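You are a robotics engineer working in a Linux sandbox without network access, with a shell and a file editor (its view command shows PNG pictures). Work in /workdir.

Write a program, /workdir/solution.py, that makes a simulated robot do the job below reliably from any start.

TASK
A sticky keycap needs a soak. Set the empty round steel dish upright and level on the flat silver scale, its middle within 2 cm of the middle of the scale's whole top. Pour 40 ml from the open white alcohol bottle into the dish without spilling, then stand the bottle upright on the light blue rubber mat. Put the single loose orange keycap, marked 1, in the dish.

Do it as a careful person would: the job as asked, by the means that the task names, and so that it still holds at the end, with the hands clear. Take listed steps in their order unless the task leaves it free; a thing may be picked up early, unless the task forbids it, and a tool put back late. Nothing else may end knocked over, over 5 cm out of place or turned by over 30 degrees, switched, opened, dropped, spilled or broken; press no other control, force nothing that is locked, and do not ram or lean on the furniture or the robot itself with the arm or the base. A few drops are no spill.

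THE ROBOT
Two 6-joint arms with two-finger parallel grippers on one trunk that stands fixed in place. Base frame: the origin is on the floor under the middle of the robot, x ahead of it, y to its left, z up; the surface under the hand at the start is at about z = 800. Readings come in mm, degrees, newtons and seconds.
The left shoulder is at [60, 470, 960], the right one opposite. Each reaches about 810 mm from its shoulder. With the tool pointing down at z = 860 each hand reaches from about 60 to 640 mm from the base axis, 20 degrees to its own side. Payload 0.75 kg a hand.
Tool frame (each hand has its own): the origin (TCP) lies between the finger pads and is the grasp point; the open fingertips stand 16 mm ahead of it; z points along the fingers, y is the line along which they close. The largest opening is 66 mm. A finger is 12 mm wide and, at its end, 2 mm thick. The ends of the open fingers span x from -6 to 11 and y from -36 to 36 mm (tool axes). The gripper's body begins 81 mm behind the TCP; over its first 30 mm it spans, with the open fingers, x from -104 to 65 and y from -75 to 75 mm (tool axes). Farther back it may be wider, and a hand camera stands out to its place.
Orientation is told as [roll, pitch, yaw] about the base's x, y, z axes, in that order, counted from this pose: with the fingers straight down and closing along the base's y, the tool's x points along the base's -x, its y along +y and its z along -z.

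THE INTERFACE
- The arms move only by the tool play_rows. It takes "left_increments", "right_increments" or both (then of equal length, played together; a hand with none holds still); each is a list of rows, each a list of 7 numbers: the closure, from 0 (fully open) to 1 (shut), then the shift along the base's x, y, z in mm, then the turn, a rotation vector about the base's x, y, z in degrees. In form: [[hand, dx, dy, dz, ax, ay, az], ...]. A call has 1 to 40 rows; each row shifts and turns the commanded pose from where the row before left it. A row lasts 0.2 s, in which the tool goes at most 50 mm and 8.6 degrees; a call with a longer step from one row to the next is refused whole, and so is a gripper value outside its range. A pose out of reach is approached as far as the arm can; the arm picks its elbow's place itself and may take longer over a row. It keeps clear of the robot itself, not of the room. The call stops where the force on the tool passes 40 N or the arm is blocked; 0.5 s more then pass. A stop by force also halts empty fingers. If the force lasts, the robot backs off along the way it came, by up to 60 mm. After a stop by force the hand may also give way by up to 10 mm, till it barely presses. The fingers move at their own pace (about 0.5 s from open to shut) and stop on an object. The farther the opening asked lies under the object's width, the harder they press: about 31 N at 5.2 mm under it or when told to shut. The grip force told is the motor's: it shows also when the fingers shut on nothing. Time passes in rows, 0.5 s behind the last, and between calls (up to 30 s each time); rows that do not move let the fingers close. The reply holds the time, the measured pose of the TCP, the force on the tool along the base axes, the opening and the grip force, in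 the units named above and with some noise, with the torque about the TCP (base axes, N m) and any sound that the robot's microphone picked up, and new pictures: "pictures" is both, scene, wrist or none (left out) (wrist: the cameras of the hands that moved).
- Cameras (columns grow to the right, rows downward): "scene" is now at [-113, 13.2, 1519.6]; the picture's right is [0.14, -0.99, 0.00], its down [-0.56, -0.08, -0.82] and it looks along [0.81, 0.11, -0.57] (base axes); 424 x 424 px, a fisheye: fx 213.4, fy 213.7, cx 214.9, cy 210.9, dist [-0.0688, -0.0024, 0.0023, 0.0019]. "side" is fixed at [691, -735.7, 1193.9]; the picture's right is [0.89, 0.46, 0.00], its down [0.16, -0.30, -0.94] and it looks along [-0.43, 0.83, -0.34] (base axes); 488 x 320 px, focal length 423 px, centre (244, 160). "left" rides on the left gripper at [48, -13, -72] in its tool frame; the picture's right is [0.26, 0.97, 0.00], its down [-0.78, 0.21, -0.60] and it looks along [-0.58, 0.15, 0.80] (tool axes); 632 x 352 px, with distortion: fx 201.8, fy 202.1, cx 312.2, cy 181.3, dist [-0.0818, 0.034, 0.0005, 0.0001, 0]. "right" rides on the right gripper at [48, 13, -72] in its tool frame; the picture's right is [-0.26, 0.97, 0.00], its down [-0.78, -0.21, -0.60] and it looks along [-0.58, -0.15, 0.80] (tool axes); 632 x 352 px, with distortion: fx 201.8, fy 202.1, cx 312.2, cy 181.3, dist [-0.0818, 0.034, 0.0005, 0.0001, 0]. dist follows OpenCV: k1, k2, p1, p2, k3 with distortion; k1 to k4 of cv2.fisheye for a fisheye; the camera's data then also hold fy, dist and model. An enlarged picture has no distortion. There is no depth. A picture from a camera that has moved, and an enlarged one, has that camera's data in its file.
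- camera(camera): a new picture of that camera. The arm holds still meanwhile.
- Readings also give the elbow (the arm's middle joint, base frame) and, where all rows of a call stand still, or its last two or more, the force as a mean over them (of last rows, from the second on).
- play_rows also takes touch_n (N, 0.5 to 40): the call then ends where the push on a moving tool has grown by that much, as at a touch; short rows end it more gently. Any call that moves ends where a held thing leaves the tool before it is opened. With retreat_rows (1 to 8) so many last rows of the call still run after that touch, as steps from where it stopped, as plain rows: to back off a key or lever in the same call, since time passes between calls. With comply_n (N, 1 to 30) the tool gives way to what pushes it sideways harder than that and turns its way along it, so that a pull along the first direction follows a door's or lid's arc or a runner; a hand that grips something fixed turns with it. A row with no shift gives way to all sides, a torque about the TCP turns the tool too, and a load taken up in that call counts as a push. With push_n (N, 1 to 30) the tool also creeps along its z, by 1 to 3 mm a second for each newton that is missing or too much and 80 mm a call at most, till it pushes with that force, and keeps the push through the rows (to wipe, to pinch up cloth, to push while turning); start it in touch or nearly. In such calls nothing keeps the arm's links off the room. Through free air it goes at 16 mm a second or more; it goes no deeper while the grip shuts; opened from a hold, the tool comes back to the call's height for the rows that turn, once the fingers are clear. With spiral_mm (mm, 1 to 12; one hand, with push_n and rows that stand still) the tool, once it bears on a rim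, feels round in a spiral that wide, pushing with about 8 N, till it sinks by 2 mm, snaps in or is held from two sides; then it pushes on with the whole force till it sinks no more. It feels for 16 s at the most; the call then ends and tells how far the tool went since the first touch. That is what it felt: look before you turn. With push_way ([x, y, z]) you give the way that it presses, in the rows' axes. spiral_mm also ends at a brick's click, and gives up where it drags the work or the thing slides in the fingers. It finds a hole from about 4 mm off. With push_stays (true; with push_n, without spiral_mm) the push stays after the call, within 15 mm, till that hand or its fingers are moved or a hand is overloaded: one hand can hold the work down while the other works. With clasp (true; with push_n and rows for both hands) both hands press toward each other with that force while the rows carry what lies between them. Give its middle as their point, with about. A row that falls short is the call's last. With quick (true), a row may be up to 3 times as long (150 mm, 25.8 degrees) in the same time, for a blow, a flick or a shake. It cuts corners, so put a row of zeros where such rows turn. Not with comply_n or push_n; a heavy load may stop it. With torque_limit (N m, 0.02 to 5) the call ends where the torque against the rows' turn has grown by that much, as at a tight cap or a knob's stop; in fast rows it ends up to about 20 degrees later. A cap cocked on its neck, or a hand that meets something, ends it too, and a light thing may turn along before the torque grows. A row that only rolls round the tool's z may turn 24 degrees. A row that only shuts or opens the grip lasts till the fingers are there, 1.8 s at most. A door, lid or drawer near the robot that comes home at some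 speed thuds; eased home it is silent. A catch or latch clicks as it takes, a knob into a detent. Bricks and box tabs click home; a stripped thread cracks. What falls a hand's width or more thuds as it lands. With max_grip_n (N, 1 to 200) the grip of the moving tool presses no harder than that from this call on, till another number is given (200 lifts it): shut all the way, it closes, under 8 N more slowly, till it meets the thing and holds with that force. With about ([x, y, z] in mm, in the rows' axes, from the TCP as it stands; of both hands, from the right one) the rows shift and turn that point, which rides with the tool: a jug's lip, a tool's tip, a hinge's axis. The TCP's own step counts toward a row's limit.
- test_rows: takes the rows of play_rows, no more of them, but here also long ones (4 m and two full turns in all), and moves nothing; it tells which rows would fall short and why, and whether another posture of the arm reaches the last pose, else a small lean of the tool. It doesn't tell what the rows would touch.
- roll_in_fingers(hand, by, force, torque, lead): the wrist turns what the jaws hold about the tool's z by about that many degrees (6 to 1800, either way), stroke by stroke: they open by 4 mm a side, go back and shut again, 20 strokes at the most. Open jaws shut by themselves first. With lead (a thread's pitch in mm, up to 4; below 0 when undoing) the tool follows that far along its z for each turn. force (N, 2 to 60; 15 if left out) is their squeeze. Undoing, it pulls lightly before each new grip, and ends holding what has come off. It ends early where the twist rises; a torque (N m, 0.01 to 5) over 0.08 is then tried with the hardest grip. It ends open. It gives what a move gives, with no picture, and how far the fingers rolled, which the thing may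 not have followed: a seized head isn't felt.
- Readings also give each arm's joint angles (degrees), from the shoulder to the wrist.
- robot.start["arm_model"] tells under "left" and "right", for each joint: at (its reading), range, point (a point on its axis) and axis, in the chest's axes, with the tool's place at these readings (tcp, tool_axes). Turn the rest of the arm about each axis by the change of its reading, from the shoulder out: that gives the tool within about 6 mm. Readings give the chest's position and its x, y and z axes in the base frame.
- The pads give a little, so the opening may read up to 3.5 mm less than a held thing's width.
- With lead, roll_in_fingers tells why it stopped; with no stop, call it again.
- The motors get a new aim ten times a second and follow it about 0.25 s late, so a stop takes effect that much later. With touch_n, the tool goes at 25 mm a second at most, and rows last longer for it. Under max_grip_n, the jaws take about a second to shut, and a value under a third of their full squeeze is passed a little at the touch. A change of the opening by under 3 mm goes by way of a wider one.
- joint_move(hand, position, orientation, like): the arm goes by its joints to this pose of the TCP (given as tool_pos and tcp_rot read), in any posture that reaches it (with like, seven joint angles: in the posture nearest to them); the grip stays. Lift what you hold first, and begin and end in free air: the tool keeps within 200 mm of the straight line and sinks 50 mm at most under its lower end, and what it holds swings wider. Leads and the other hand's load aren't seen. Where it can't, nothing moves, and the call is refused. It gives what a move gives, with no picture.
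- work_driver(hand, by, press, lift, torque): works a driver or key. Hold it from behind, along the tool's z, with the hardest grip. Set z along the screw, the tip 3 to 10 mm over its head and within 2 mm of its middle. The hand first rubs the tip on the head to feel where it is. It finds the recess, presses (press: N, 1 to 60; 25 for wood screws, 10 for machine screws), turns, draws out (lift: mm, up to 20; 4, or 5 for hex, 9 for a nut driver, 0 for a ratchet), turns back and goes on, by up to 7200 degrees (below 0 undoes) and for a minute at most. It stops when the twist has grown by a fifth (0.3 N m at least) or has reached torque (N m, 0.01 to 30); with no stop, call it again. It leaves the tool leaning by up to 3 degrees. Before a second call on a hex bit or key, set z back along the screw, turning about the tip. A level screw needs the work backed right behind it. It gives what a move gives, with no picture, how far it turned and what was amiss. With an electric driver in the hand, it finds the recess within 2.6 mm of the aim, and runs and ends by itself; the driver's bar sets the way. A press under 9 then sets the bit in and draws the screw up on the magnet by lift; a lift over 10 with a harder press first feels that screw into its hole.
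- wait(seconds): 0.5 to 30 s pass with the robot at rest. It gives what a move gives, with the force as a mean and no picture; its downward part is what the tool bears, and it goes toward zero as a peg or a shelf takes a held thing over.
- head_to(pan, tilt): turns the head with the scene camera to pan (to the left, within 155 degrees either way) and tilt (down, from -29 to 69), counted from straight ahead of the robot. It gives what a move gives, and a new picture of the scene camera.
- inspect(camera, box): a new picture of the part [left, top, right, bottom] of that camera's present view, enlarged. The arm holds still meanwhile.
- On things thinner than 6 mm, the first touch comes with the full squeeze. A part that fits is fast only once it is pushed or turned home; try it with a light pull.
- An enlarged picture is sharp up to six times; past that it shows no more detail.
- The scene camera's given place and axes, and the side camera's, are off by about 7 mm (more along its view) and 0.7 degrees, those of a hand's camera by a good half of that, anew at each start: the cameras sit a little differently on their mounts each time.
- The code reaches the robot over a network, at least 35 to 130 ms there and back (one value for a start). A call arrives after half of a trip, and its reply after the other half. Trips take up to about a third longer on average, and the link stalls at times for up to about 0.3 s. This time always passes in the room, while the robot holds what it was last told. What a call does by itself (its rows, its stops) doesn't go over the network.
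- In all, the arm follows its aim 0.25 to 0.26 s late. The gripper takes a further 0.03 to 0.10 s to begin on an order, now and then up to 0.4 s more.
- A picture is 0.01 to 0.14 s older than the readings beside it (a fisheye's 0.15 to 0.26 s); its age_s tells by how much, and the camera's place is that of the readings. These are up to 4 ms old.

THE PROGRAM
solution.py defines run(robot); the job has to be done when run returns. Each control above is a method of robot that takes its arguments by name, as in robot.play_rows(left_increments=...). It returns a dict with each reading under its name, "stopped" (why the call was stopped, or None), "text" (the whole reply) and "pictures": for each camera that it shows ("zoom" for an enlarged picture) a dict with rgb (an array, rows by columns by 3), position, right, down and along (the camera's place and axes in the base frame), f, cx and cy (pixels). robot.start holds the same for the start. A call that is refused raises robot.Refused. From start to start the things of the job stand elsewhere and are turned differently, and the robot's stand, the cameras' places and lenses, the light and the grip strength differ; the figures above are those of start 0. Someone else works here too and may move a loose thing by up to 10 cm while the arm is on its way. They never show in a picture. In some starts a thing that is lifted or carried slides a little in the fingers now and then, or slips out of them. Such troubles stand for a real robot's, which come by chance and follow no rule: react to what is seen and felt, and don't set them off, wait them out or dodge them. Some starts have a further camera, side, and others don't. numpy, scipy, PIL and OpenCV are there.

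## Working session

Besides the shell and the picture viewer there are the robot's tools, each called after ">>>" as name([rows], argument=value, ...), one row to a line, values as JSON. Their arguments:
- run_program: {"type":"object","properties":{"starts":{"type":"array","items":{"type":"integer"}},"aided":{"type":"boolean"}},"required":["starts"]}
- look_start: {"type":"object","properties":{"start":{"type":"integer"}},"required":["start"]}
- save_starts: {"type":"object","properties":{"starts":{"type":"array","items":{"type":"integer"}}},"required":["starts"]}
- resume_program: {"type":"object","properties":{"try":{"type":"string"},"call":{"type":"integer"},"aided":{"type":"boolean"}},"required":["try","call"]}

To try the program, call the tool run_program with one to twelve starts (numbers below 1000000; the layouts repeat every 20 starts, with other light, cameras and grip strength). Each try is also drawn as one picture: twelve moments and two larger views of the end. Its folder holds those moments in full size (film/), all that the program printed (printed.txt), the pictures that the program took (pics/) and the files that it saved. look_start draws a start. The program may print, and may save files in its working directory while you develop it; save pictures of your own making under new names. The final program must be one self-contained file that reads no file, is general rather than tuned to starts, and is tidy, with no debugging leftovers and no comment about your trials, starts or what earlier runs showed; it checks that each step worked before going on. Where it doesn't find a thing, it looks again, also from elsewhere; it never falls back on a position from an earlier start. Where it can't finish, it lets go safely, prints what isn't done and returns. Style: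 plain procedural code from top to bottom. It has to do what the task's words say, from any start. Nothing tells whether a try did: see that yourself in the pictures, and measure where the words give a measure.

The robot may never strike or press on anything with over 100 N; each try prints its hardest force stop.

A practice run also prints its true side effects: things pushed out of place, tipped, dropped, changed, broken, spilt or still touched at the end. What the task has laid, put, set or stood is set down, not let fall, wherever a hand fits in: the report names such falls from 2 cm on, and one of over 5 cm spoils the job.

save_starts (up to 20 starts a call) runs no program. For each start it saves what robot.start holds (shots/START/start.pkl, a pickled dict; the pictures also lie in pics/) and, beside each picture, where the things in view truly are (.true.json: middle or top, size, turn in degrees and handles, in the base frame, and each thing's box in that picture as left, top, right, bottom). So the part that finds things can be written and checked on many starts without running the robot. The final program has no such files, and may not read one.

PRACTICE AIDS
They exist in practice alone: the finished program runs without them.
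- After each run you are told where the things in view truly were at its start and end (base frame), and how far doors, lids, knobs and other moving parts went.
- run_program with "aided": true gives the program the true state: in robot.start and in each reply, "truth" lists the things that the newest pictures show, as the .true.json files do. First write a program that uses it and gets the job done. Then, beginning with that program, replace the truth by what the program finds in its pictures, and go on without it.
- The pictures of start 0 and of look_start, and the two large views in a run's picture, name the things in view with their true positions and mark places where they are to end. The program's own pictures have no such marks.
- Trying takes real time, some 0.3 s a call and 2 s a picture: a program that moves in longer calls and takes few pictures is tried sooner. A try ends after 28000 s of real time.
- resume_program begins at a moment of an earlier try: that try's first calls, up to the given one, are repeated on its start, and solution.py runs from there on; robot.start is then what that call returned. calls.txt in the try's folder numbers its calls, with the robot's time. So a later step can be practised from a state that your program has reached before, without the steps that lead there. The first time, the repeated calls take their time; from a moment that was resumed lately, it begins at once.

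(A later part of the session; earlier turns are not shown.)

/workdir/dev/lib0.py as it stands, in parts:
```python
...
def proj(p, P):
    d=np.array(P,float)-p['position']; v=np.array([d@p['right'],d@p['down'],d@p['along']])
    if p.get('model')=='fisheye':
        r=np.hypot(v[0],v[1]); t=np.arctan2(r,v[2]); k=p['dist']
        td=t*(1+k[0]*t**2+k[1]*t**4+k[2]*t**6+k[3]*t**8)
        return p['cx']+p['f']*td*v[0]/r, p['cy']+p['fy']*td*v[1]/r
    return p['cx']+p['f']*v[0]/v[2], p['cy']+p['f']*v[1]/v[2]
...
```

```bash
cd /workdir; mkdir -p src; cat > src/a_head.py <<'E'
"""Soak a keycap: dish on the scale, 40 ml of alcohol into it, bottle on the mat, keycap in the dish.

The head camera maps the bench. The hand cameras find their own true places on that map by the
bench's speckles, which corrects the arms' readings. The scale's display meters the pour.
Lengths are in mm and angles in degrees. A pose is a position and a matrix of the tool's axes.
"""
import itertools
from types import SimpleNamespace

import cv2
import numpy as np
from scipy.ndimage import map_coordinates
from scipy.optimize import least_squares
from scipy.spatial.transform import Rotation

BENCH = 800.0
SCALE_TOP = BENCH + 18
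SCALE_SIZE = (220.0, 170.0)
DISPLAY_AT, DISPLAY_SIZE = -85.0, (24.0, 60.0)
MAT_TOP = BENCH + 3
DISH_RADIUS, DISH_HEIGHT = 34.5, 31.0
BOTTLE_HEIGHT, BOTTLE_RADIUS, NECK_RADIUS = 128.0, 25.0, 11.0
RING_HEIGHT, RING_RADIUS = 111.0, 13.0
BOTTLE_PROFILE = [(6, 25), (84, 25), (92, 24), (100, 20), (107, 13.5), (114, 11), (127, 11)]
KEY_FOOT, KEY_TOP, KEY_HEIGHT = 9.0, 6.5, 9.0
FINGER_OUTLINE = [(14.3, 45.8, -10), (9.1, 34.4, 16), (9.1, 33, 16), (-0.7, 33, 16), (-10.6, 35.4, -14)]

MAP_BOX = (170.0, -540.0, 790.0, 580.0)
MAP_STEP = 0.8
UP = np.array([0.0, 0.0, 1.0])
FINGERS_DOWN = np.diag([-1.0, 1.0, -1.0])


# ---------------------------------------------------------------- geometry

def turn(vector):
    """The matrix of a rotation vector."""
    return cv2.Rodrigues(np.radians(np.asarray(vector, float)))[0]


def turn_vector(matrix):
    return Rotation.from_matrix(matrix).as_rotvec(degrees=True)


def unit(vector):
    return vector / np.linalg.norm(vector, axis=-1, keepdims=True)


def heading(angle):
    """The level direction at this angle from the base's x."""
    angle = np.radians(angle)
    return np.stack([np.cos(angle), np.sin(angle), 0 * angle], -1)


def bearing(vector):
    return np.degrees(np.arctan2(vector[1], vector[0]))


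def at(point, height):
    return np.array([point[0], point[1], height], float)


def apart(a, b):
    """The level distance of two points."""
    return float(np.hypot(a[0] - b[0], a[1] - b[1]))


def lattice(*axes):
    return np.array(list(itertools.product(*axes)), float)


def climb(score, start, span, rounds=4, count=7):
    """The best values near start, by ever finer lattices; score rates many at once."""
    best, span = np.asarray(start, float), np.asarray(span, float)
    for _ in range(rounds):
        tries = best + lattice(*[np.linspace(-s, s, count) for s in span])
        scores = score(tries)
        best, span = tries[np.argmax(scores)], span * 2.4 / (count - 1)
    return best, float(scores.max())


# ---------------------------------------------------------------- cameras

def view_of(picture):
    axes = np.array([picture["right"], picture["down"], picture["along"]], float).T
    return dict(rgb=picture["rgb"].astype(np.float32), place=np.array(picture["position"], float),
                axes=Rotation.from_matrix(axes).as_matrix(), model=picture.get("model"), dist=picture.get("dist"),
                f=np.array([picture["f"], picture.get("fy", picture["f"])]),
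                centre=np.array([picture["cx"], picture["cy"]]) - 0.5)


def shifted(view, error):
    """The view with its camera shifted by error[:3] and turned by error[3:]."""
    return dict(view, place=view["place"] + error[:3], axes=turn(error[3:]) @ view["axes"])


def project(view, points):
    local = (np.asarray(points, float) - view["place"]) @ view["axes"]
    xy = local[..., :2] / np.maximum(local[..., 2:], 1e-3)
    k = view["dist"]
    if view["model"] == "fisheye":
        r = np.linalg.norm(xy, axis=-1, keepdims=True) + 1e-9
        t = np.arctan(r)
        xy = xy * t * (1 + k[0] * t ** 2 + k[1] * t ** 4 + k[2] * t ** 6 + k[3] * t ** 8) / r
    elif view["model"] == "radial":
        x, y = np.clip(xy[..., 0], -4, 4), np.clip(xy[..., 1], -4, 4)
        rr = x * x + y * y
        gain = 1 + k[0] * rr + k[1] * rr ** 2 + k[4] * rr ** 3
        xy = np.stack([x * gain + 2 * k[2] * x * y + k[3] * (rr + 2 * x * x),
                       y * gain + 2 * k[3] * x * y + k[2] * (rr + 2 * y * y)], -1)
    return xy * view["f"] + view["centre"]


def rays(view, pixels):
    xy = (np.asarray(pixels, float) - view["centre"]) / view["f"]
    if view["model"] == "radial":
        xy = cv2.undistortPointsIter(xy.reshape(-1, 1, 2), np.eye(3), np.array(view["dist"], float), None, None,
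                                     (cv2.TERM_CRITERIA_COUNT, 15, 0)).reshape(xy.shape)
    return np.concatenate([xy, np.ones_like(xy[..., :1])], -1) @ view["axes"].T


def on_level(view, directions, height):
    """Where rays of this view meet a level plane."""
    return view["place"] + directions * (height - view["place"][2]) / np.minimum(directions[..., 2:], -1e-3)


def sample(image, pixels):
    return map_coordinates(image, [pixels[..., 1], pixels[..., 0]], order=1, mode="nearest")


def inside(view, pixels):
    """How many pixels these places lie within the picture's border."""
    rows, columns = view["rgb"].shape[:2]
    return np.minimum(pixels, [columns - 1, rows - 1] - pixels).min(-1)


def paint(views, points):
    """The colours that the views show at a 2-D array of points; black where none sees them."""
    total, weights = np.zeros(points.shape, np.float32), np.zeros(points.shape[:2], np.float32)
    for view in views:
        pixels = project(view, points).astype(np.float32)
        weight = np.clip(inside(view, pixels), 0, 30).astype(np.float32)
        total += cv2.remap(view["rgb"], pixels, None, cv2.INTER_LINEAR) * weight[..., None]
        weights += weight
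    return total / np.maximum(weights, 1e-6)[..., None]


def from_above(views, height, box=MAP_BOX, step=MAP_STEP):
    """A level plane as seen from above (rows along x, columns along y), and each pixel's place."""
    x, y = np.meshgrid(np.arange(box[0], box[2], step), np.arange(box[1], box[3], step), indexing="ij")
    points = np.dstack([x, y, np.full_like(x, height)])
    return paint(views, points), points


def around(point, reach):
    return point[0] - reach, point[1] - reach, point[0] + reach, point[1] + reach


def blur(image, sigma):
    return cv2.GaussianBlur(image, (0, 0), sigma)


def brightness(rgb):
    return np.log(rgb.mean(-1) + 8)


def slopes(image, sigma):
    image = blur(image, sigma)
    return cv2.Sobel(image, cv2.CV_32F, 1, 0) / 8, cv2.Sobel(image, cv2.CV_32F, 0, 1) / 8


def edge_field(rgb, sigma):
    """Edges of either sign as a complex field: twice their angle, and a strength of up to 1."""
    gx, gy = slopes(np.log(rgb + 8), sigma)
    field = ((gx + 1j * gy) ** 2).mean(-1)
    return field / (np.abs(field) + (0.02 / sigma) ** 2)


def outline_score(field, pixels):
    """How well lines (..., points, 2) lie on edges of their own direction, from -1 to 1."""
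    along = np.gradient(pixels, axis=-2)
    along = along[..., 0] + 1j * along[..., 1]
    return -(sample(field, pixels) * np.conj(along) ** 2 / (np.abs(along) ** 2 + 1e-9)).real.mean(-1)


def best_view(views, point):
    return max(views, key=lambda view: inside(view, project(view, point)))


# ---------------------------------------------------------------- where the cameras truly are

def speckles(grey):
    level = np.log(grey + 8)
    return blur(level, 0.7) - blur(level, 4)


def expected_picture(view, bench_map):
    """The mapped bench top as this view should show it."""
    rows, columns = view["rgb"].shape[:2]
    coarse = np.dstack(np.meshgrid(np.arange(columns // 2), np.arange(rows // 2))) * 2 + 0.5
    directions = cv2.resize(rays(view, coarse), (2 * columns, 2 * rows))
    cells = (on_level(view, directions, BENCH)[..., 1::-1] - MAP_BOX[1::-1]) / MAP_STEP
    fine = cv2.remap(bench_map, cells.astype(np.float32), None, cv2.INTER_LINEAR)
    return cv2.resize(fine, (columns, rows), interpolation=cv2.INTER_AREA)


def match_patches(expected, seen, reach, half, least):
    """Pairs of pixels where a patch of the expected picture is found in the seen one."""
    pattern, padded = speckles(expected), np.pad(speckles(seen), reach)
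    pairs = []
    for y in range(half, seen.shape[0] - half - 1, 14):
        for x in range(half, seen.shape[1] - half - 1, 14):
            window = np.s_[y - half:y + half + 1, x - half:x + half + 1]
            if expected[window].min() < 5 or pattern[window].std() < 0.012:
                continue
            area = padded[y - half:y + half + 1 + 2 * reach, x - half:x + half + 1 + 2 * reach]
            fit = cv2.matchTemplate(area, pattern[window], cv2.TM_CCOEFF_NORMED)
            _, peak, _, (i, j) = cv2.minMaxLoc(fit)
            if peak > least and 0 < i < 2 * reach and 0 < j < 2 * reach:
                dx = (fit[j, i - 1] - fit[j, i + 1]) / (2 * (fit[j, i - 1] + fit[j, i + 1] - 2 * peak) - 1e-9)
                dy = (fit[j - 1, i] - fit[j + 1, i]) / (2 * (fit[j - 1, i] + fit[j + 1, i] - 2 * peak) - 1e-9)
                pairs.append((x, y, x + i - reach + dx, y + j - reach + dy))
    return np.array(pairs).reshape(-1, 4)


def locate_view(view, bench_map):
    """The view with its camera where the bench's speckles put it, or None."""
    error, seen = np.zeros(6), view["rgb"].mean(-1)
    for reach, half, least in [(45, 12, 0.45), (7, 10, 0.55), (3, 10, 0.6)]:
        guess = shifted(view, error)
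        pairs = match_patches(expected_picture(guess, bench_map), seen, reach, half, least)
        if len(pairs) < 12:
            return None
        points, pixels = on_level(guess, rays(guess, pairs[:, :2]), BENCH), pairs[:, 2:]
        flat = rays(dict(view, axes=np.eye(3)), pixels)[:, :2]
        homography, agree = cv2.findHomography(points[:, :2], flat, cv2.RANSAC, 0.012 if reach > 7 else 0.006,
                                               maxIters=5000)
        if homography is None:
            return None
        points, pixels = points[agree[:, 0] > 0], pixels[agree[:, 0] > 0]
        error = least_squares(lambda e: np.r_[(project(shifted(view, e), points) - pixels).ravel(),
                                              e[:3] / 60, e[3:] / 15], error, loss="soft_l1", f_scale=0.5).x
    misses = np.linalg.norm(project(shifted(view, error), points) - pixels, axis=1)
    plausible = np.linalg.norm(error[:3]) < 70 and np.linalg.norm(error[3:]) < 14
    return shifted(view, error) if plausible and (misses < 0.8).sum() >= 25 else None


def mount_shift(views):
    """How far a hand camera sits from its given place, by the open fingers' outlines.

    The views are in the tool's frame. Also gives the fit's quality, from 0 to 1.
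    """
    corners = np.array(FINGER_OUTLINE)
    line = np.vstack([np.linspace(corners[i], corners[i + 1], n + 2)[1:-1] for i, n in [(0, 20), (2, 10), (3, 20)]])
    shift = np.zeros(3)
    for sigma, span, count in [(3.0, 16, 17), (1.5, 3, 9), (0.8, 0.8, 7)]:
        levels = [blur(brightness(view["rgb"]), sigma) for view in views]

        def score(tries):
            total = 0
            for (view, level), side in itertools.product(zip(views, levels), (1, -1)):
                pixels = project(view, line * [1, side, 1] - tries[:, None])
                outward = unit(np.gradient(pixels, axis=1))[..., ::-1] * [-side, side] * sigma
                step = sample(level, pixels + outward) - sample(level, pixels - outward)
                total = total + np.tanh(step / 0.6).mean(1)
            return total / (2 * len(views))

        shift, quality = climb(score, shift, [span] * 3, 1, count)
    return shift, quality
E
cat > src/b_find.py <<'E'


# ---------------------------------------------------------------- finding the things

def scale_points(scale, local):
    """Points given on the scale's top (x away from its display, y to the left) in the base frame."""
    local = np.asarray(local, float)
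    return at(scale, SCALE_TOP) + local[..., :1] * heading(scale[2]) + local[..., 1:2] * heading(scale[2] + 90)


def find_scale(views):
    """The scale's middle and heading (x, y, angle): a bright slab with a dark display at one end."""
    step = 3.0
    rgb, points = from_above(views, SCALE_TOP, step=step)
    level = np.clip(brightness(rgb) - np.median(brightness(rgb)), 0, 0.6) / 0.6
    level *= rgb.min(-1) > 0.68 * rgb.max(-1)
    x, y = np.mgrid[-50:51, -50:51] * step
    found = (0, None)
    for angle in range(0, 360, 5):
        along, across = np.tensordot([heading(angle)[:2], heading(angle + 90)[:2]], [x, y], 1)
        beyond = np.maximum(abs(along) - SCALE_SIZE[0] / 2, abs(across) - SCALE_SIZE[1] / 2)
        display = (abs(along - DISPLAY_AT) < DISPLAY_SIZE[0] / 2) & (abs(across) < DISPLAY_SIZE[1] / 2)
        slab, border = (beyond < 0) & (beyond > -15), (beyond > 0) & (beyond < 12)
        kernel = slab / slab.sum() - border / border.sum() - 0.15 * display / display.sum()
        _, score, _, (j, i) = cv2.minMaxLoc(cv2.filter2D(level, -1, kernel, borderType=cv2.BORDER_CONSTANT))
        if score > found[0]:
            found = (score, np.r_[points[i, j, :2], angle])
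    return found[1] if found[0] > 0.4 else None


def fit_scale(views, scale, loose):
    """Refines the scale by its edges. With loose, its known size also tells the camera's error."""
    places, outward = [], []
    for axis, side in itertools.product((0, 1), (1, -1)):
        out = side * np.eye(2)[axis]
        for t in np.arange(-SCALE_SIZE[1 - axis] / 2 + 22, SCALE_SIZE[1 - axis] / 2 - 20, 4):
            places.append(out * (SCALE_SIZE[axis] / 2 - EDGE_INSET[axis][side < 0]) + t * np.eye(2)[1 - axis])
            outward.append(out)
    places, outward = np.array(places), np.array(outward)
    values = np.r_[scale, np.zeros(6)]
    for reach in (14, 4, 2):
        offsets = np.arange(-reach, reach, 0.25)
        points = scale_points(values[:3], places[:, None] + outward[:, None] * offsets[:, None])
        grey = paint([shifted(view, values[3:]) for view in views], points).mean(-1)
        fall = -np.gradient(cv2.GaussianBlur(grey, (9, 1), 2), axis=1)
        edges = points[np.arange(len(places)), fall.argmax(1)]
        directions = (edges - views[0]["place"] - values[3:6]) @ turn(values[6:])

        def misses(v):
            seen = on_level(shifted(views[0], v[3:]), directions @ turn(v[6:]).T, SCALE_TOP)
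            normals = scale_points(v[:3], outward) - at(v, SCALE_TOP)
            miss = ((seen - scale_points(v[:3], places)) * normals).sum(1)
            return np.r_[miss, v[3:] / ([1, 1, 7, 0.7, 0.7, 0.1] if loose else 1e-4)]

        fit = least_squares(misses, values, loss="cauchy", f_scale=reach / 6)
        values = fit.x
    good = np.mean(np.abs(fit.fun[:len(places)]) < 1) > 0.55
    return (values[:3], values[3:]) if good else (None, None)


def find_dish(views, floor, box=MAP_BOX):
    """The middle of the foot of the dish, standing upright at this height, or None."""
    rgb, points = from_above(views, floor + DISH_HEIGHT, box, 1.0)
    field = edge_field(rgb, 1.0)
    y, x = np.mgrid[-40:41, -40:41]
    band = np.exp(-(np.hypot(x, y) - DISH_RADIUS) ** 2 / 2)
    kernel = band * np.exp(2j * np.arctan2(y, x)) / band.sum()
    score = cv2.filter2D(field.real, -1, kernel.real) + cv2.filter2D(field.imag, -1, kernel.imag)
    colourless = (rgb.min(-1) > 0.6 * rgb.max(-1)).astype(np.float32)
    score *= cv2.blur(colourless, (45, 45))
    _, quality, _, (j, i) = cv2.minMaxLoc(score)
    rim = heading(np.arange(0, 360, 3))[:, 1::-1] * DISH_RADIUS
    (dj, di), _ = climb(lambda tries: outline_score(field, tries[:, None] + rim + [j, i]), [0, 0], [1.2, 1.2], 2)
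    DEBUG.update(dish=(quality, np.sort(np.where(np.hypot(*(points - points[i, j])[..., :2].T).T > 25, score, 0).ravel())[-1]))
    return at(points[i, j] + [di, dj, 0], floor) if quality > 0.3 else None


def blueness(rgb):
    return (rgb[..., 2] - rgb[..., :2].mean(-1)) / (rgb.sum(-1) + 30)


def bottle_score(view, axis, sigma=1.0):
    """A function that rates places of the bottle's foot, by its outline, mouth and blue ring."""
    field, blue = edge_field(view["rgb"], sigma), blur(blueness(view["rgb"]), sigma)
    heights = np.arange(BOTTLE_PROFILE[0][0], BOTTLE_PROFILE[-1][0], 2.0)
    radii = np.interp(heights, *np.transpose(BOTTLE_PROFILE))
    taper = np.gradient(radii, heights)
    arc, circle = heading(np.linspace(-80, 80, 17)), heading(np.arange(0, 360, 12))

    def score(feet):
        sight = view["place"] - feet[:, None]
        rise = sight @ axis
        toward = sight - rise[..., None] * axis
        distance = np.linalg.norm(toward, axis=-1)
        toward = unit(toward)
        across = np.cross(axis, toward)

        def pixels(height, radius, cos, sin):
            height, radius, cos, sin = (np.asarray(a)[..., None] for a in (height, radius, cos, sin))
            return project(view, feet[:, None] + height * axis + radius * (cos * toward + sin * across))

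        cos = np.clip((radii + taper * (rise - heights)) / distance, -0.8, 0.8)
        sides = sum(outline_score(field, pixels(heights, radii, cos, s * np.sqrt(1 - cos ** 2))) for s in (1, -1))
        mouth = outline_score(field, pixels(BOTTLE_HEIGHT, NECK_RADIUS - 0.7, circle[:, 0], circle[:, 1]))
        ring, neck, shoulder = (sample(blue, pixels(RING_HEIGHT + dh, r, arc[:, 0], arc[:, 1]))
                                for dh, r in [(0, RING_RADIUS), (7, NECK_RADIUS), (-7, RING_RADIUS + 3.5)])
        ring = np.tanh((ring - np.maximum(neck, shoulder)) / 0.1).mean(-1)
        DEBUG.update(parts=(sides / 2, mouth, ring))
        return 0.2 * sides + 0.2 * mouth + 0.4 * ring

    return score


def fit_bottle(view, foot, reach):
    """The upright bottle's foot within reach of a guess, and the fit's quality."""
    for sigma, span, count in [(2.0, reach, 2 * int(reach / 1.5) + 1), (1.0, 2.0, 9)]:
        score = bottle_score(view, UP, sigma)
        place, quality = climb(lambda xy: score(np.c_[xy, np.full(len(xy), foot[2])]), foot[:2], [span] * 2, 1, count)
        foot = at(place, foot[2])
    return foot, quality


def find_bottle(views, floor, box=MAP_BOX):
    """The foot of the upright bottle, or None. Thin blue lines are tried as its ring."""
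    rgb, points = from_above(views, floor + RING_HEIGHT, box)
    lines = cv2.morphologyEx(blur(blueness(rgb), 0.8), cv2.MORPH_TOPHAT, np.ones((9, 9), np.uint8))
    y, x = np.mgrid[-24:25, -24:25] * MAP_STEP
    band = np.exp(-(np.hypot(x, y) - RING_RADIUS) ** 2 / 4)
    rings = cv2.filter2D(lines, -1, band / band.sum())
    fits = []
    for _ in range(5):
        _, _, _, (j, i) = cv2.minMaxLoc(rings)
        cv2.circle(rings, (j, i), 30, 0, -1)
        fits.append(fit_bottle(best_view(views, points[i, j]), at(points[i, j], floor), 6))
    foot, quality = max(fits, key=lambda fit: fit[1])
    DEBUG.update(bottle=[round(f[1], 2) for f in fits])
    return foot if quality > 0.4 else None


def orangeness(rgb):
    red, green, blue = np.moveaxis(rgb, -1, 0)
    return np.minimum(red - 1.15 * green, 2.5 * (green - blue)) / (red + 20)


def fit_keycap(view, middle):
    """The keycap's foot and heading near a guess, and how well its shape fits the orange patch."""
    centre = project(view, middle + UP * KEY_HEIGHT / 2)
    half = int(24 * view["f"][0] / np.linalg.norm(view["place"] - middle)) + 6
    patch = np.clip(orangeness(cv2.getRectSubPix(view["rgb"], (2 * half + 1,) * 2, tuple(centre))) / 0.3, 0, 1)
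    patch = cv2.morphologyEx(cv2.resize(patch, None, fx=2, fy=2), cv2.MORPH_CLOSE, np.ones((half // 3 | 1,) * 2))

    def score(tries):
        scores = []
        for x, y, angle in tries:
            corners = heading(angle + np.arange(45, 360, 90)) * np.sqrt(2)
            solid = np.vstack([corners * KEY_FOOT, corners * KEY_TOP + UP * KEY_HEIGHT]) + [x, y, middle[2]]
            pixels = (project(view, solid) - centre + half) * 2 + 0.5
            shape = cv2.fillConvexPoly(np.zeros_like(patch), cv2.convexHull(np.int32(pixels * 16)), 1, shift=4)
            scores.append(np.minimum(shape, patch).sum() / (np.maximum(shape, patch).sum() + 1e-6))
        return np.array(scores)

    (x, y, angle), quality = climb(score, [middle[0], middle[1], 0], [6, 6, 40])
    return np.array([x, y, middle[2]]), angle, quality


def find_keycap(views, floor, box=MAP_BOX):
    """The foot and heading of the lone orange keycap, or None."""
    rgb, points = from_above(views, floor + KEY_HEIGHT / 2, box)
    mask = cv2.morphologyEx(np.uint8(orangeness(blur(rgb, 0.8)) > 0.15), cv2.MORPH_CLOSE, np.ones((5, 5)))
    count, labels, stats, _ = cv2.connectedComponentsWithStats(mask)
    fits = []
    for label in range(1, count):
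        if 120 < stats[label, cv2.CC_STAT_AREA] * MAP_STEP ** 2 < 900:
            middle = points[labels == label].mean(0)
            fits.append(fit_keycap(best_view(views, middle), at(middle, floor)))
    DEBUG.update(key=[round(f[2], 2) for f in fits])
    best = max(fits, key=lambda fit: fit[2], default=None)
    return best[:2] if best and best[2] > 0.6 else None


def mat_room(views):
    """Places on the light blue mat, and how much bare mat lies around each."""
    step = 2.0
    rgb, points = from_above(views, MAT_TOP, step=step)
    rgb = blur(rgb, 0.8)
    rgb = rgb / np.median(rgb[rgb.min(-1) > 5], axis=0)
    red, green, blue = np.moveaxis(rgb, -1, 0)
    mask = np.uint8((blue > 1.3 * red) & (green > 1.15 * red) & (blue > 1.05 * green) & (blue > 1.1))
    count, labels, stats, _ = cv2.connectedComponentsWithStats(mask)
    if count < 2 or stats[1:, cv2.CC_STAT_AREA].max() * step ** 2 < 15000:
        return None
    mat = np.uint8(labels == 1 + stats[1:, cv2.CC_STAT_AREA].argmax())
    room = cv2.distanceTransform(cv2.morphologyEx(mat, cv2.MORPH_CLOSE, np.ones((3, 3))), cv2.DIST_L2, 5) * step
    DEBUG.update(mat=room)
    return points[room > 0], room[room > 0]
EDGE_INSET=[[0,0],[0,0]]
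DEBUG={}
E
cat > dev/tfind.py <<'E'
import glob,pickle,time,sys
exec(open('src/a_head.py').read()+open('src/b_find.py').read())
np.set_printoptions(precision=1,suppress=True,linewidth=200)
mats=[]
for f in sorted(glob.glob('runs/006*/data.pkl')):
    D=pickle.load(open(f,'rb')); T={t['name']:t for t in D['truth']}
    t0=time.time()
    V=[view_of(t) for t in D['tiles']]
    s=find_scale(V); s,e=fit_scale(V,s,True)
    V=[shifted(v,e) for v in V]
    ts=np.array(T['parts scale']['centre'])
    def rel(p): return (turn([0,0,-s[2]])@(at(p,0)-at(s,0))+at(ts,0))[:2]
    t1=time.time()
    d=find_dish(V,BENCH); t2=time.time(); b=find_bottle(V,BENCH); t3=time.time(); k=find_keycap(V,BENCH); m=mat_room(V)
    mats.append(cv2.resize(DEBUG['mat'][120:,150:420],None,fx=1,fy=1)[::-1,::-1]*3)
    print(f[9:16],'scale',s-[ts[0],ts[1],0],e,'| dish',rel(d)-T['rinsing dish']['centre'][:2],np.round(DEBUG['dish'],2).tolist().__repr__()[:5],'%.2f'%DEBUG['dish'][1],'| bot',None if b is None else rel(b)-T['alcohol bottle']['centre'][:2],DEBUG['bottle'][:3],'| key',None if k is None else (rel(k[0])-T['number keycap']['centre'][:2],round(float(k[1]-s[2]),1)),DEBUG['key'],'%.1f %.1f %.1f %.1f'%(t1-t0,t2-t1,t3-t2,time.time()-t3))
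cv2.imwrite('dev/m.png',np.vstack([np.hstack(mats[i*4:i*4+4]) for i in range(3)]).astype(np.uint8))
E
python3 dev/tfind.py
```

```text
Traceback (most recent call last):
  File "/workdir/dev/tfind.py", line 11, in <module>
    ts=np.array(T['parts scale']['centre'])
                ~^^^^^^^^^^^^^^^
KeyError: 'parts scale'
```

```bash
cd /workdir; cat > dev/truth.py <<'E'
import json,glob
def truth(start):
    T={}
    for f in glob.glob(f'/workdir/shots/{start%20}/pics/*.true.json'):
        for t in json.load(open(f))['things']: T[t['name']]=t
    return T
E
sed -i "s/T={t\['name'\]:t for t in D\['truth'\]}/T=truth(int(f[14:16]))/; s/^import glob,pickle,time,sys/import glob,pickle,time,sys\nfrom truth import truth/" dev/tfind.py; python3 dev/tfind.py
```

```text
start22 scale [16.9  9.  -0.1] [ 0.   0.   2.7 -0.6 -1.2  0. ] | dish [-2.7  3.3] [0.69 0.49 | bot [-0.7 -3.5] [0.74, 0.13, 0.1] | key (array([-0.6, -2.6]), 1.8) [0.77] 0.4 0.8 1.2 1.1
start24 scale [12.9 -4.1 -0.2] [ 0.  -0.   2.2  0.1  0.4  0. ] | dish [1.1 3.9] [0.69 0.50 | bot [-1.5 -2.8] [0.73, 0.14, 0.1] | key (array([-0.7, -2.1]), -0.6) [0.8] 0.3 0.7 1.1 1.1
start25 scale [10.   4.7  0.1] [-0.  -0.   3.7  0.1 -0.3 -0. ] | dish [-2.3  2.9] [0.73 0.48 | bot [-1.  -3.2] [0.75, 0.14, 0.1] | key (array([-0.6, -2.4]), -1.0) [0.72] 0.3 0.7 1.1 1.1
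start27 scale [-2.7  4.4 -0.4] [ 0.  -0.  -0.2 -0.5 -0.1 -0. ] | dish [-2.2  3.4] [0.72 0.49 | bot [-0.2 -2. ] [0.8, 0.1, 0.1] | key (array([ 0.6, -3. ]), 1.2) [0.79] 0.3 0.7 1.1 1.1
start28 scale [22.6  1.5 -0.2] [ 0.   0.  30.3 -0.5  1.  -0. ] | dish [-0.2  4.2] [0.7, 0.49 | bot [ 4.4 -3.2] [0.66, 0.16, 0.14] | key (array([ 0.3, -2.8]), -0.7) [0.77] 0.3 0.7 1.1 1.1
start29 scale [5.6 5.5 0.2] [ 0.   0.   8.3  0.2 -0.4 -0. ] | dish [-0.8  4.4] [0.71 0.47 | bot [-0.8 -2.8] [0.76, 0.11, 0.05] | key (array([ 0.6, -2.5]), -1.1) [0.65] 0.3 0.7 1.1 1.1
start30 scale [11.2 -5.   0.3] [ 0.   0.   3.7 -0.1 -0.  -0. ] | dish [-2.4  4. ] [0.68 0.49 | bot [-1.4 -1.4] [0.75, 0.17, 0.08] | key (array([-0.4, -2.9]), -0.3) [0.81] 0.3 0.8 1.2 1.1
start31 scale [ 2.9 -1.  -0.3] [ 0.  -0.   0.4 -0.3  0.1  0. ] | dish [-2.7  0.7] [0.73 0.49 | bot [ 0.2 -4. ] [0.72, 0.13, 0.08] | key (array([-0.7, -3. ]), 1.2) [0.79] 0.3 0.7 1.1 1.1
start33 scale [ 7.5  5.3 -0.2] [ 0.  -0.  -2.2 -0.1 -0.7  0. ] | dish [-0.7  3.8] [0.72 0.49 | bot [ 1.8 -1.9] [0.74, 0.13, 0.06] | key (array([ 0.1, -2.5]), 1.1) [0.76] 0.3 0.8 1.1 1.1
start34 scale [11.8  6.9 -0.1] [-0.  -0.   7.   0.1 -0.1  0. ] | dish [0.6 4.5] [0.69 0.49 | bot [ 1.9 -3.8] [0.68, 0.17, 0.13] | key (array([-0.3, -2.5]), -0.3) [0.69] 0.3 0.7 1.1 1.2
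start36 scale [11.7 -2.4  0.5] [-0.   0.  10.8 -0.1  0.6 -0. ] | dish [-0.9  0.8] [0.74 0.50 | bot [ 2.7 -4.8] [0.76, 0.15, 0.07] | key (array([-0.5, -3.3]), -0.0) [0.8] 0.4 0.7 1.2 1.2
start39 scale [16.4  7.1  0.2] [ 0.  -0.  17.6 -0.  -0.1  0. ] | dish [0.6 4.4] [0.65 0.49 | bot [-1.2 -1.3] [0.8, 0.18, 0.17] | key (array([-1.1, -3.1]), -0.2) [0.75] 0.3 0.7 1.2 1.2
```

```bash
cd /workdir; cat > dev/calib.py <<'E'
import glob,pickle,time,sys
from truth import truth
exec(open('src/a_head.py').read()+open('src/b_find.py').read())
np.set_printoptions(precision=2,suppress=True,linewidth=200)
def edgepts(V,cen,yaw,size,z,reach=4,margin=22,col=None):
    out=[]
    for axis,side in itertools.product((0,1),(1,-1)):
        a=heading(yaw+90*axis); b=heading(yaw+90*(1-axis))
        ts=np.arange(-size[1-axis]/2+margin,size[1-axis]/2-margin,4); off=np.arange(-reach,reach,0.2)
        P=at(cen,z)+a*side*size[axis]/2+ts[:,None,None]*b+off[None,:,None]*a*side
        im=paint(V,P); g=im.mean(-1) if col is None else im[...,2]-im[...,0]
        f=-np.gradient(cv2.GaussianBlur(g,(9,1),2),axis=1)
        out.append((axis,side,P[np.arange(len(ts)),f.argmax(1)],off[f.argmax(1)]))
    return out
rows=[];cal={};ims=[]
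for f in sorted(glob.glob('runs/006*/data.pkl')):
    D=pickle.load(open(f,'rb')); T=truth(int(f[14:16]))
    V0=[view_of(t) for t in D['tiles']]; e=np.zeros(6)
    d=at(find_dish(V0,BENCH),831); b=at(find_bottle(V0,BENCH),915); k=at(find_keycap(V0,BENCH)[0],804.5)
    obs=[(d,at(T['rinsing dish']['centre'],831)),(b,at(T['alcohol bottle']['centre'],915)),(k,at(T['number keycap']['centre'],804.5))]
    C=V0[0]['place']; mp=[]; my=1.0; mc=T['silicone mat']['centre']
    for it in range(4):
        def res(x):
            w=shifted(V0[0],x[:6]); R=turn(x[3:6])
            r=[(on_level(w,R@(o-C),t[2])-t)[:2]*3 for o,t in obs]
            for axis,side,dirs in mp:
                r.append((on_level(w,dirs@R.T,803)-at(mc,803))@heading(x[6]+90*axis)*side-(100,150)[axis])
            return np.concatenate(r+[x[:3]/8,x[3:6]/0.8])
        sol=least_squares(res,np.r_[e,my],loss='cauchy',f_scale=0.7); e=sol.x[:6]; my=sol.x[6]
        V=[shifted(v,e) for v in V0]
        mp=[(a,s,(P-V[0]['place'])@turn(e[3:])) for a,s,P,_ in edgepts(V,mc,my,(200,300),803,8 if it==0 else 3,10,1)]
    ed=edgepts(V,T['parts scale']['centre'],0,(220,170),818)
    rows.append([np.median(o) for *_,o in ed]); cal[f]=e
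    print(f[9:16],e,'%.2f'%my,sol.fun[:6]/3,np.array(rows[-1]))
    if len(ims)<3:
        ims.append(np.hstack([from_above(V,z,around(T[n]['centre'],45),0.25)[0][::-1,::-1] for n,z in [('rinsing dish',831),('alcohol bottle',928),('number keycap',809)]]+[from_above(V,818,around(np.array(T['parts scale']['centre'])+[-85,-30,0],45),0.25)[0][::-1,::-1]]))
print(np.mean(rows,0),np.std(rows,0))
pickle.dump(cal,open('dev/cal.pkl','wb'))
cv2.imwrite('dev/m.png',np.vstack(ims[:2])[...,::-1].astype(np.uint8))
E
python3 dev/calib.py
```

```text
start22 [-6.62 -6.75 -1.56 -0.73 -0.84  0.02] 0.96 [ 0.05  0.84  2.16 -0.14  0.51  0.11] [-0.8 -2.4 -0.8 -1. ]
start24 [ 0.69  4.3   0.17 -0.04  1.01  0.23] 1.06 [ 0.62  0.42  3.01 -0.34  2.06  0.02] [-0.2 -3.2 -1.2 -0.6]
start25 [ 2.36 -2.12  0.81  0.05  0.19 -0.12] 1.03 [ 0.94  0.76  2.22 -0.53  1.56  0.02] [-0.4 -3.  -1.2 -0.8]
start27 [13.51 -8.69 -3.6  -0.36  0.33  0.27] 0.93 [ 0.02  0.99  2.05  0.11  0.88 -0.27] [-0.6 -2.8 -1.1 -0.6]
start28 [-14.39  -2.26  22.66  -0.52   1.07   0.2 ] 1.03 [ 0.06  0.04  3.33  0.3   1.82 -0.21] [-0.2 -2.4 -1.4 -0.6]
start29 [ 4.53 -4.15  3.33  0.25 -0.06 -0.2 ] 1.12 [ 0.11  0.56  2.95 -1.13  2.04 -0.12] [-0.8 -2.4 -1.6 -0.4]
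start30 [-1.3   7.85 -1.32 -0.04  0.28 -0.34] 0.97 [ 0.02  0.45  1.31  0.02  0.56 -0.24] [-0.6 -2.6 -1.4 -0.6]
start31 [10.8   2.74 -2.22 -0.34  0.69  0.05] 0.75 [ 2.05 -0.12  2.31  0.68  0.73  0.49] [ 0.2 -3.  -0.3 -1.6]
start33 [ 2.83 -7.23 -7.   -0.1  -0.37  0.25] 1.01 [-0.02  0.59  1.54 -0.59  1.28  0.08] [-1.1 -2.4 -1.4 -0.6]
start34 [-0.82 -4.44  3.55 -0.03  0.27 -0.04] 0.95 [ 0.15  1.23  2.13 -0.17  0.53  0.02] [-1.2 -2.4 -0.8 -1. ]
start36 [-2.31  7.61  4.63 -0.07  0.87 -0.57] 0.89 [ 0.04  0.81  1.41  0.38  0.13 -0.08] [-1.  -2.6 -1.2 -1. ]
start39 [-5.74 -3.52 12.73 -0.13  0.19 -0.15] 1.00 [ 0.05  0.74  2.73  0.03  1.28 -0.35] [-0.4 -2.8 -1.2 -0.6]
[-0.59 -2.67 -1.13 -0.78] [0.4  0.27 0.34 0.31]
```

View /workdir/dev/m.png

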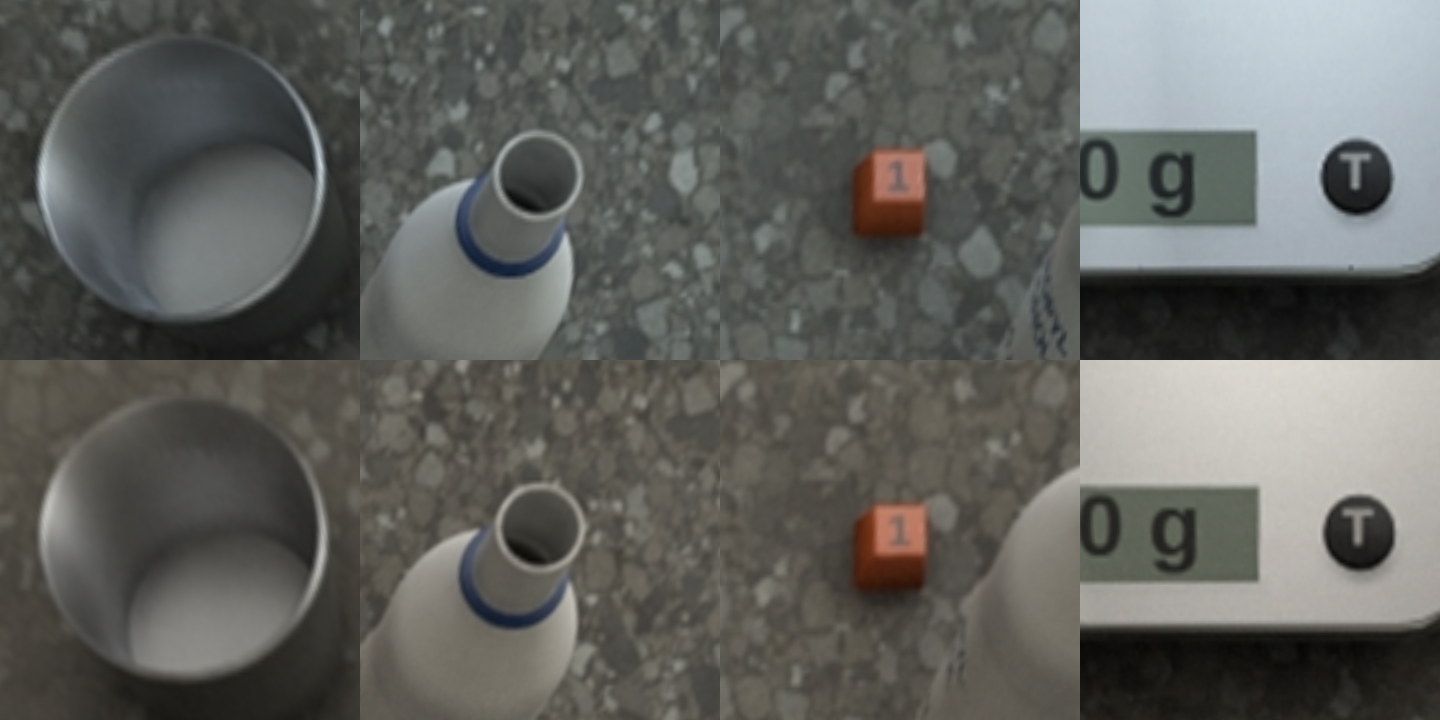

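```bash
cd /workdir; sed -i "s/r.append((on_level(w,dirs@R.T,803)-at(mc,803))/r.append((on_level(w,dirs@R.T,800 if (axis,side)==(0,-1) else 803)-at(mc,803))/; s/(b,at(T\['alcohol bottle'\]\['centre'\],915)),//" dev/calib.py; sed -i 's/sol.fun\[:6\]/sol.fun[:4]/' dev/calib.py; python3 dev/calib.py | tail -5; cat > dev/calib2.py <<'E'
import glob,pickle,time,sys
from truth import truth
exec(open('src/a_head.py').read()+open('src/b_find.py').read())
np.set_printoptions(precision=2,suppress=True,linewidth=200)
cal=pickle.load(open('dev/cal.pkl','rb')); print(np.mean(list(cal.values()),0))
S=[]
for f,e in cal.items():
    D=pickle.load(open(f,'rb')); T=truth(int(f[14:16])); V=[shifted(view_of(t),e) for t in D['tiles']]
    b=at(T['alcohol bottle']['centre'],800); v=best_view(V,b+UP*100); d=at(T['rinsing dish']['centre'],800); w=best_view(V,d+UP*30)
    S.append((v,b,blur(blueness(v['rgb']),0.7),edge_field(v['rgb'],0.8),w,d,edge_field(w['rgb'],0.8)))
def scan(fn,A,B):
    M=np.array([[np.mean([fn(s,a,b) for s in S]) for b in B] for a in A]); i,j=np.unravel_index(M.argmax(),M.shape); return A[i],B[j],M.max()
print('ring',scan(lambda s,h,r:sample(s[2],project(s[0],s[1]+UP*h+r*heading(bearing(s[0]['place']-s[1])+np.linspace(-85,85,20)))).mean(),np.arange(105,117,.5),np.arange(10,16,.25)))
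C=heading(np.arange(0,360,6))
print('mouth',scan(lambda s,h,r:outline_score(s[3],project(s[0],s[1]+UP*h+r*C)),np.arange(124,132,.5),np.arange(8,13,.25)))
print('rim',scan(lambda s,h,r:outline_score(s[6],project(s[4],s[5]+UP*h+r*C)),np.arange(27,34,.5),np.arange(33,37,.25)))
print('floor',scan(lambda s,h,r:outline_score(s[6],project(s[4],s[5]+UP*h+r*C[np.r_[-12:12]])),np.arange(0,6,.5),np.arange(20,30,.25)))
# bottle profile from the side camera
import json
j=json.load(open('runs/002_start0/pics/011_zoom.json')); j['rgb']=cv2.imread('runs/002_start0/pics/011_zoom.png')[...,::-1]; v=view_of(j)
b=np.array([384,-64,800.]); a=np.cross(UP,unit(at(v['place']-b,0)))
hh,ww=np.meshgrid(np.arange(150,-20,-0.25),np.arange(-45,45,0.25),indexing='ij')
im=paint([v],b+hh[...,None]*UP+ww[...,None]*a)
for h in range(0,140,10): cv2.line(im,(0,int((150-h)*4)),(40,int((150-h)*4)),(255,0,0)); cv2.putText(im,str(h),(0,int((150-h)*4)),0,0.4,(255,255,0))
g=im.mean(-1)
print([(h,(g[int((150-h)*4),45:]>140).sum()/8) for h in range(70,132,4)])
v,b,*_,w,d,_=S[0]
rgb,points=from_above(V,831,step=1.0); field=edge_field(rgb,1.0)
y,x=np.mgrid[-40:41,-40:41]; band=np.exp(-(np.hypot(x,y)-DISH_RADIUS)**2/2); k=band*np.exp(2j*np.arctan2(y,x))/band.sum()
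sc=cv2.filter2D(field.real,-1,k.real)+cv2.filter2D(field.imag,-1,k.imag)
o=np.repeat(cv2.dilate(np.clip(sc*400,0,255),np.ones((3,3)))[::-1,::-1,None],3,2)
cv2.imwrite('dev/m.png',np.hstack([im[:620],o[:620]])[...,::-1].astype(np.uint8))
E
python3 dev/calib2.py
```

```text
start33 [-12.88 -11.78 -20.72  -0.04  -1.48   0.56] 1.31 [-7.76 -2.48 -3.78  0.04] [ 1.1  3.4 -3.4  0.8]
start34 [-17.97 -10.95 -10.71   0.12  -0.85   0.31] 1.15 [-7.24 -0.52 -5.46  0.09] [ 1.8 -1.9 -3.   0.2]
start36 [-17.79   3.66  -8.93  -0.06  -0.21  -0.27] 1.19 [-7.19 -1.7  -4.64  0.  ] [ 1.1  3.4 -3.2  0.2]
start39 [-22.85  -5.27  -2.66  -0.13  -0.97  -0.02] 1.16 [-7.19 -1.5  -5.13  0.04] [ 1.2  2.7 -3.2  0.2]
[-0.82  2.07 -1.25 -0.92] [2.35 1.62 2.09 1.52]
[-14.95   0.86 -16.59  -0.16  -1.02  -0.17]
ring (np.float64(106.5), np.float64(14.5), np.float32(0.06267815))
mouth (np.float64(124.0), np.float64(11.5), np.float64(0.20800286629091913))
rim (np.float64(27.0), np.float64(36.75), np.float64(0.4238726894674089))
floor (np.float64(3.5), np.float64(22.75), np.float64(0.5232589591402217))
[(70, np.float64(16.75)), (74, np.float64(17.0)), (78, np.float64(19.125)), (82, np.float64(19.625)), (86, np.float64(20.625)), (90, np.float64(19.625)), (94, np.float64(17.625)), (98, np.float64(15.25)), (102, np.float64(5.375)), (106, np.float64(5.125)), (110, np.float64(6.25)), (114, np.float64(6.75)), (118, np.float64(6.75)), (122, np.float64(4.0)), (126, np.float64(0.5)), (130, np.float64(0.0))]
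```

View /workdir/dev/m.png

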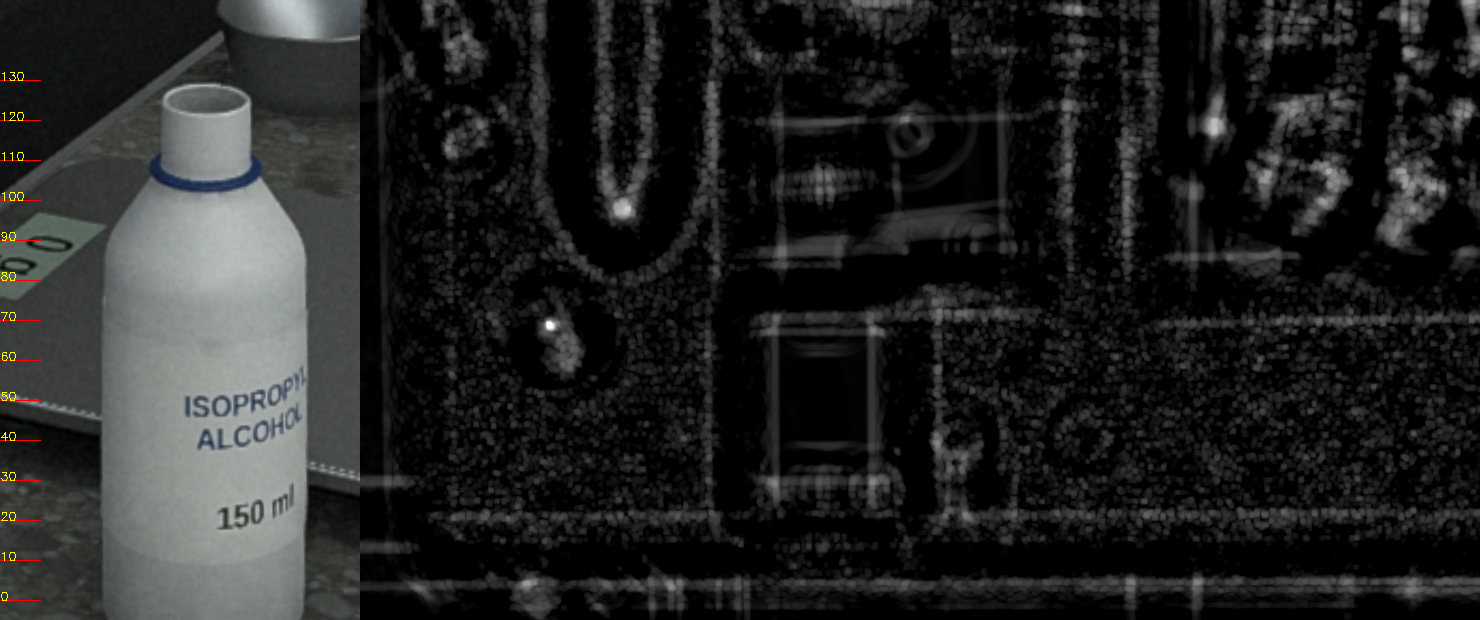

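```bash
cd /workdir; sed -i "s/800 if (axis,side)==(0,-1) else 803/801.3 if (axis,side)==(0,-1) else 803/; s/obs=\[(d,at(T\['rinsing dish'\]\['centre'\],831)),/obs=[(d,at(T['rinsing dish']['centre'],830.5)),(b,at(T['alcohol bottle']['centre'],915.7)),/; s/8 if it==0 else 3/10 if it<2 else 3/; s/loss='cauchy',f_scale=0.7/loss='soft_l1',f_scale=1/; s/sol.fun\[:4\]/sol.fun[:6]/" dev/calib.py; python3 dev/calib.py | tail -7; python3 dev/calib2.py | head -5
```

```text
start30 [-5.57  6.69 -4.69  0.03  0.   -0.32] 0.93 [-1.42  0.02 -1.64  0.03 -1.2   0.02] [-2.  -0.8 -1.8 -0.4]
start31 [ 6.11  0.89 -5.35 -0.34  0.4   0.19] 0.89 [-0.39 -1.27 -0.08  0.7  -0.58  0.08] [-1.4 -1.8 -1.  -1. ]
start33 [ -2.35  -7.28 -11.07  -0.13  -0.71   0.29] 1.13 [-2.04  0.11 -1.56 -0.43 -0.51  0.27] [-2.8 -0.2 -1.8 -0.4]
start34 [-5.91 -7.15 -1.05 -0.02 -0.07  0.15] 1.13 [-2.22  0.52 -0.51  0.01 -0.84 -0.29] [-3.   0.2 -2.  -0.2]
start36 [-6.89  5.84  1.08 -0.14  0.58 -0.36] 1.15 [-2.42 -0.12 -0.32  0.43 -0.74 -0.68] [-2.8 -0.4 -2.2 -0.2]
start39 [-10.69  -3.94   7.74  -0.11  -0.16  -0.14] 0.97 [-1.29  0.35 -0.82 -0.02 -0.75 -0.01] [-2.  -0.8 -1.8 -0.6]
[-2.2  -0.72 -1.75 -0.4 ] [0.45 0.53 0.3  0.23]
[-4.51 -2.83 -1.21 -0.14 -0.02  0.04]
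ring (np.float64(110.0), np.float64(12.25), np.float32(0.15855739))
mouth (np.float64(127.0), np.float64(9.5), np.float64(0.9250658153524229))
rim (np.float64(28.5), np.float64(36.0), np.float64(0.8350495517978257))
floor (np.float64(4.0), np.float64(20.0), np.float64(0.6396330998034447))
```

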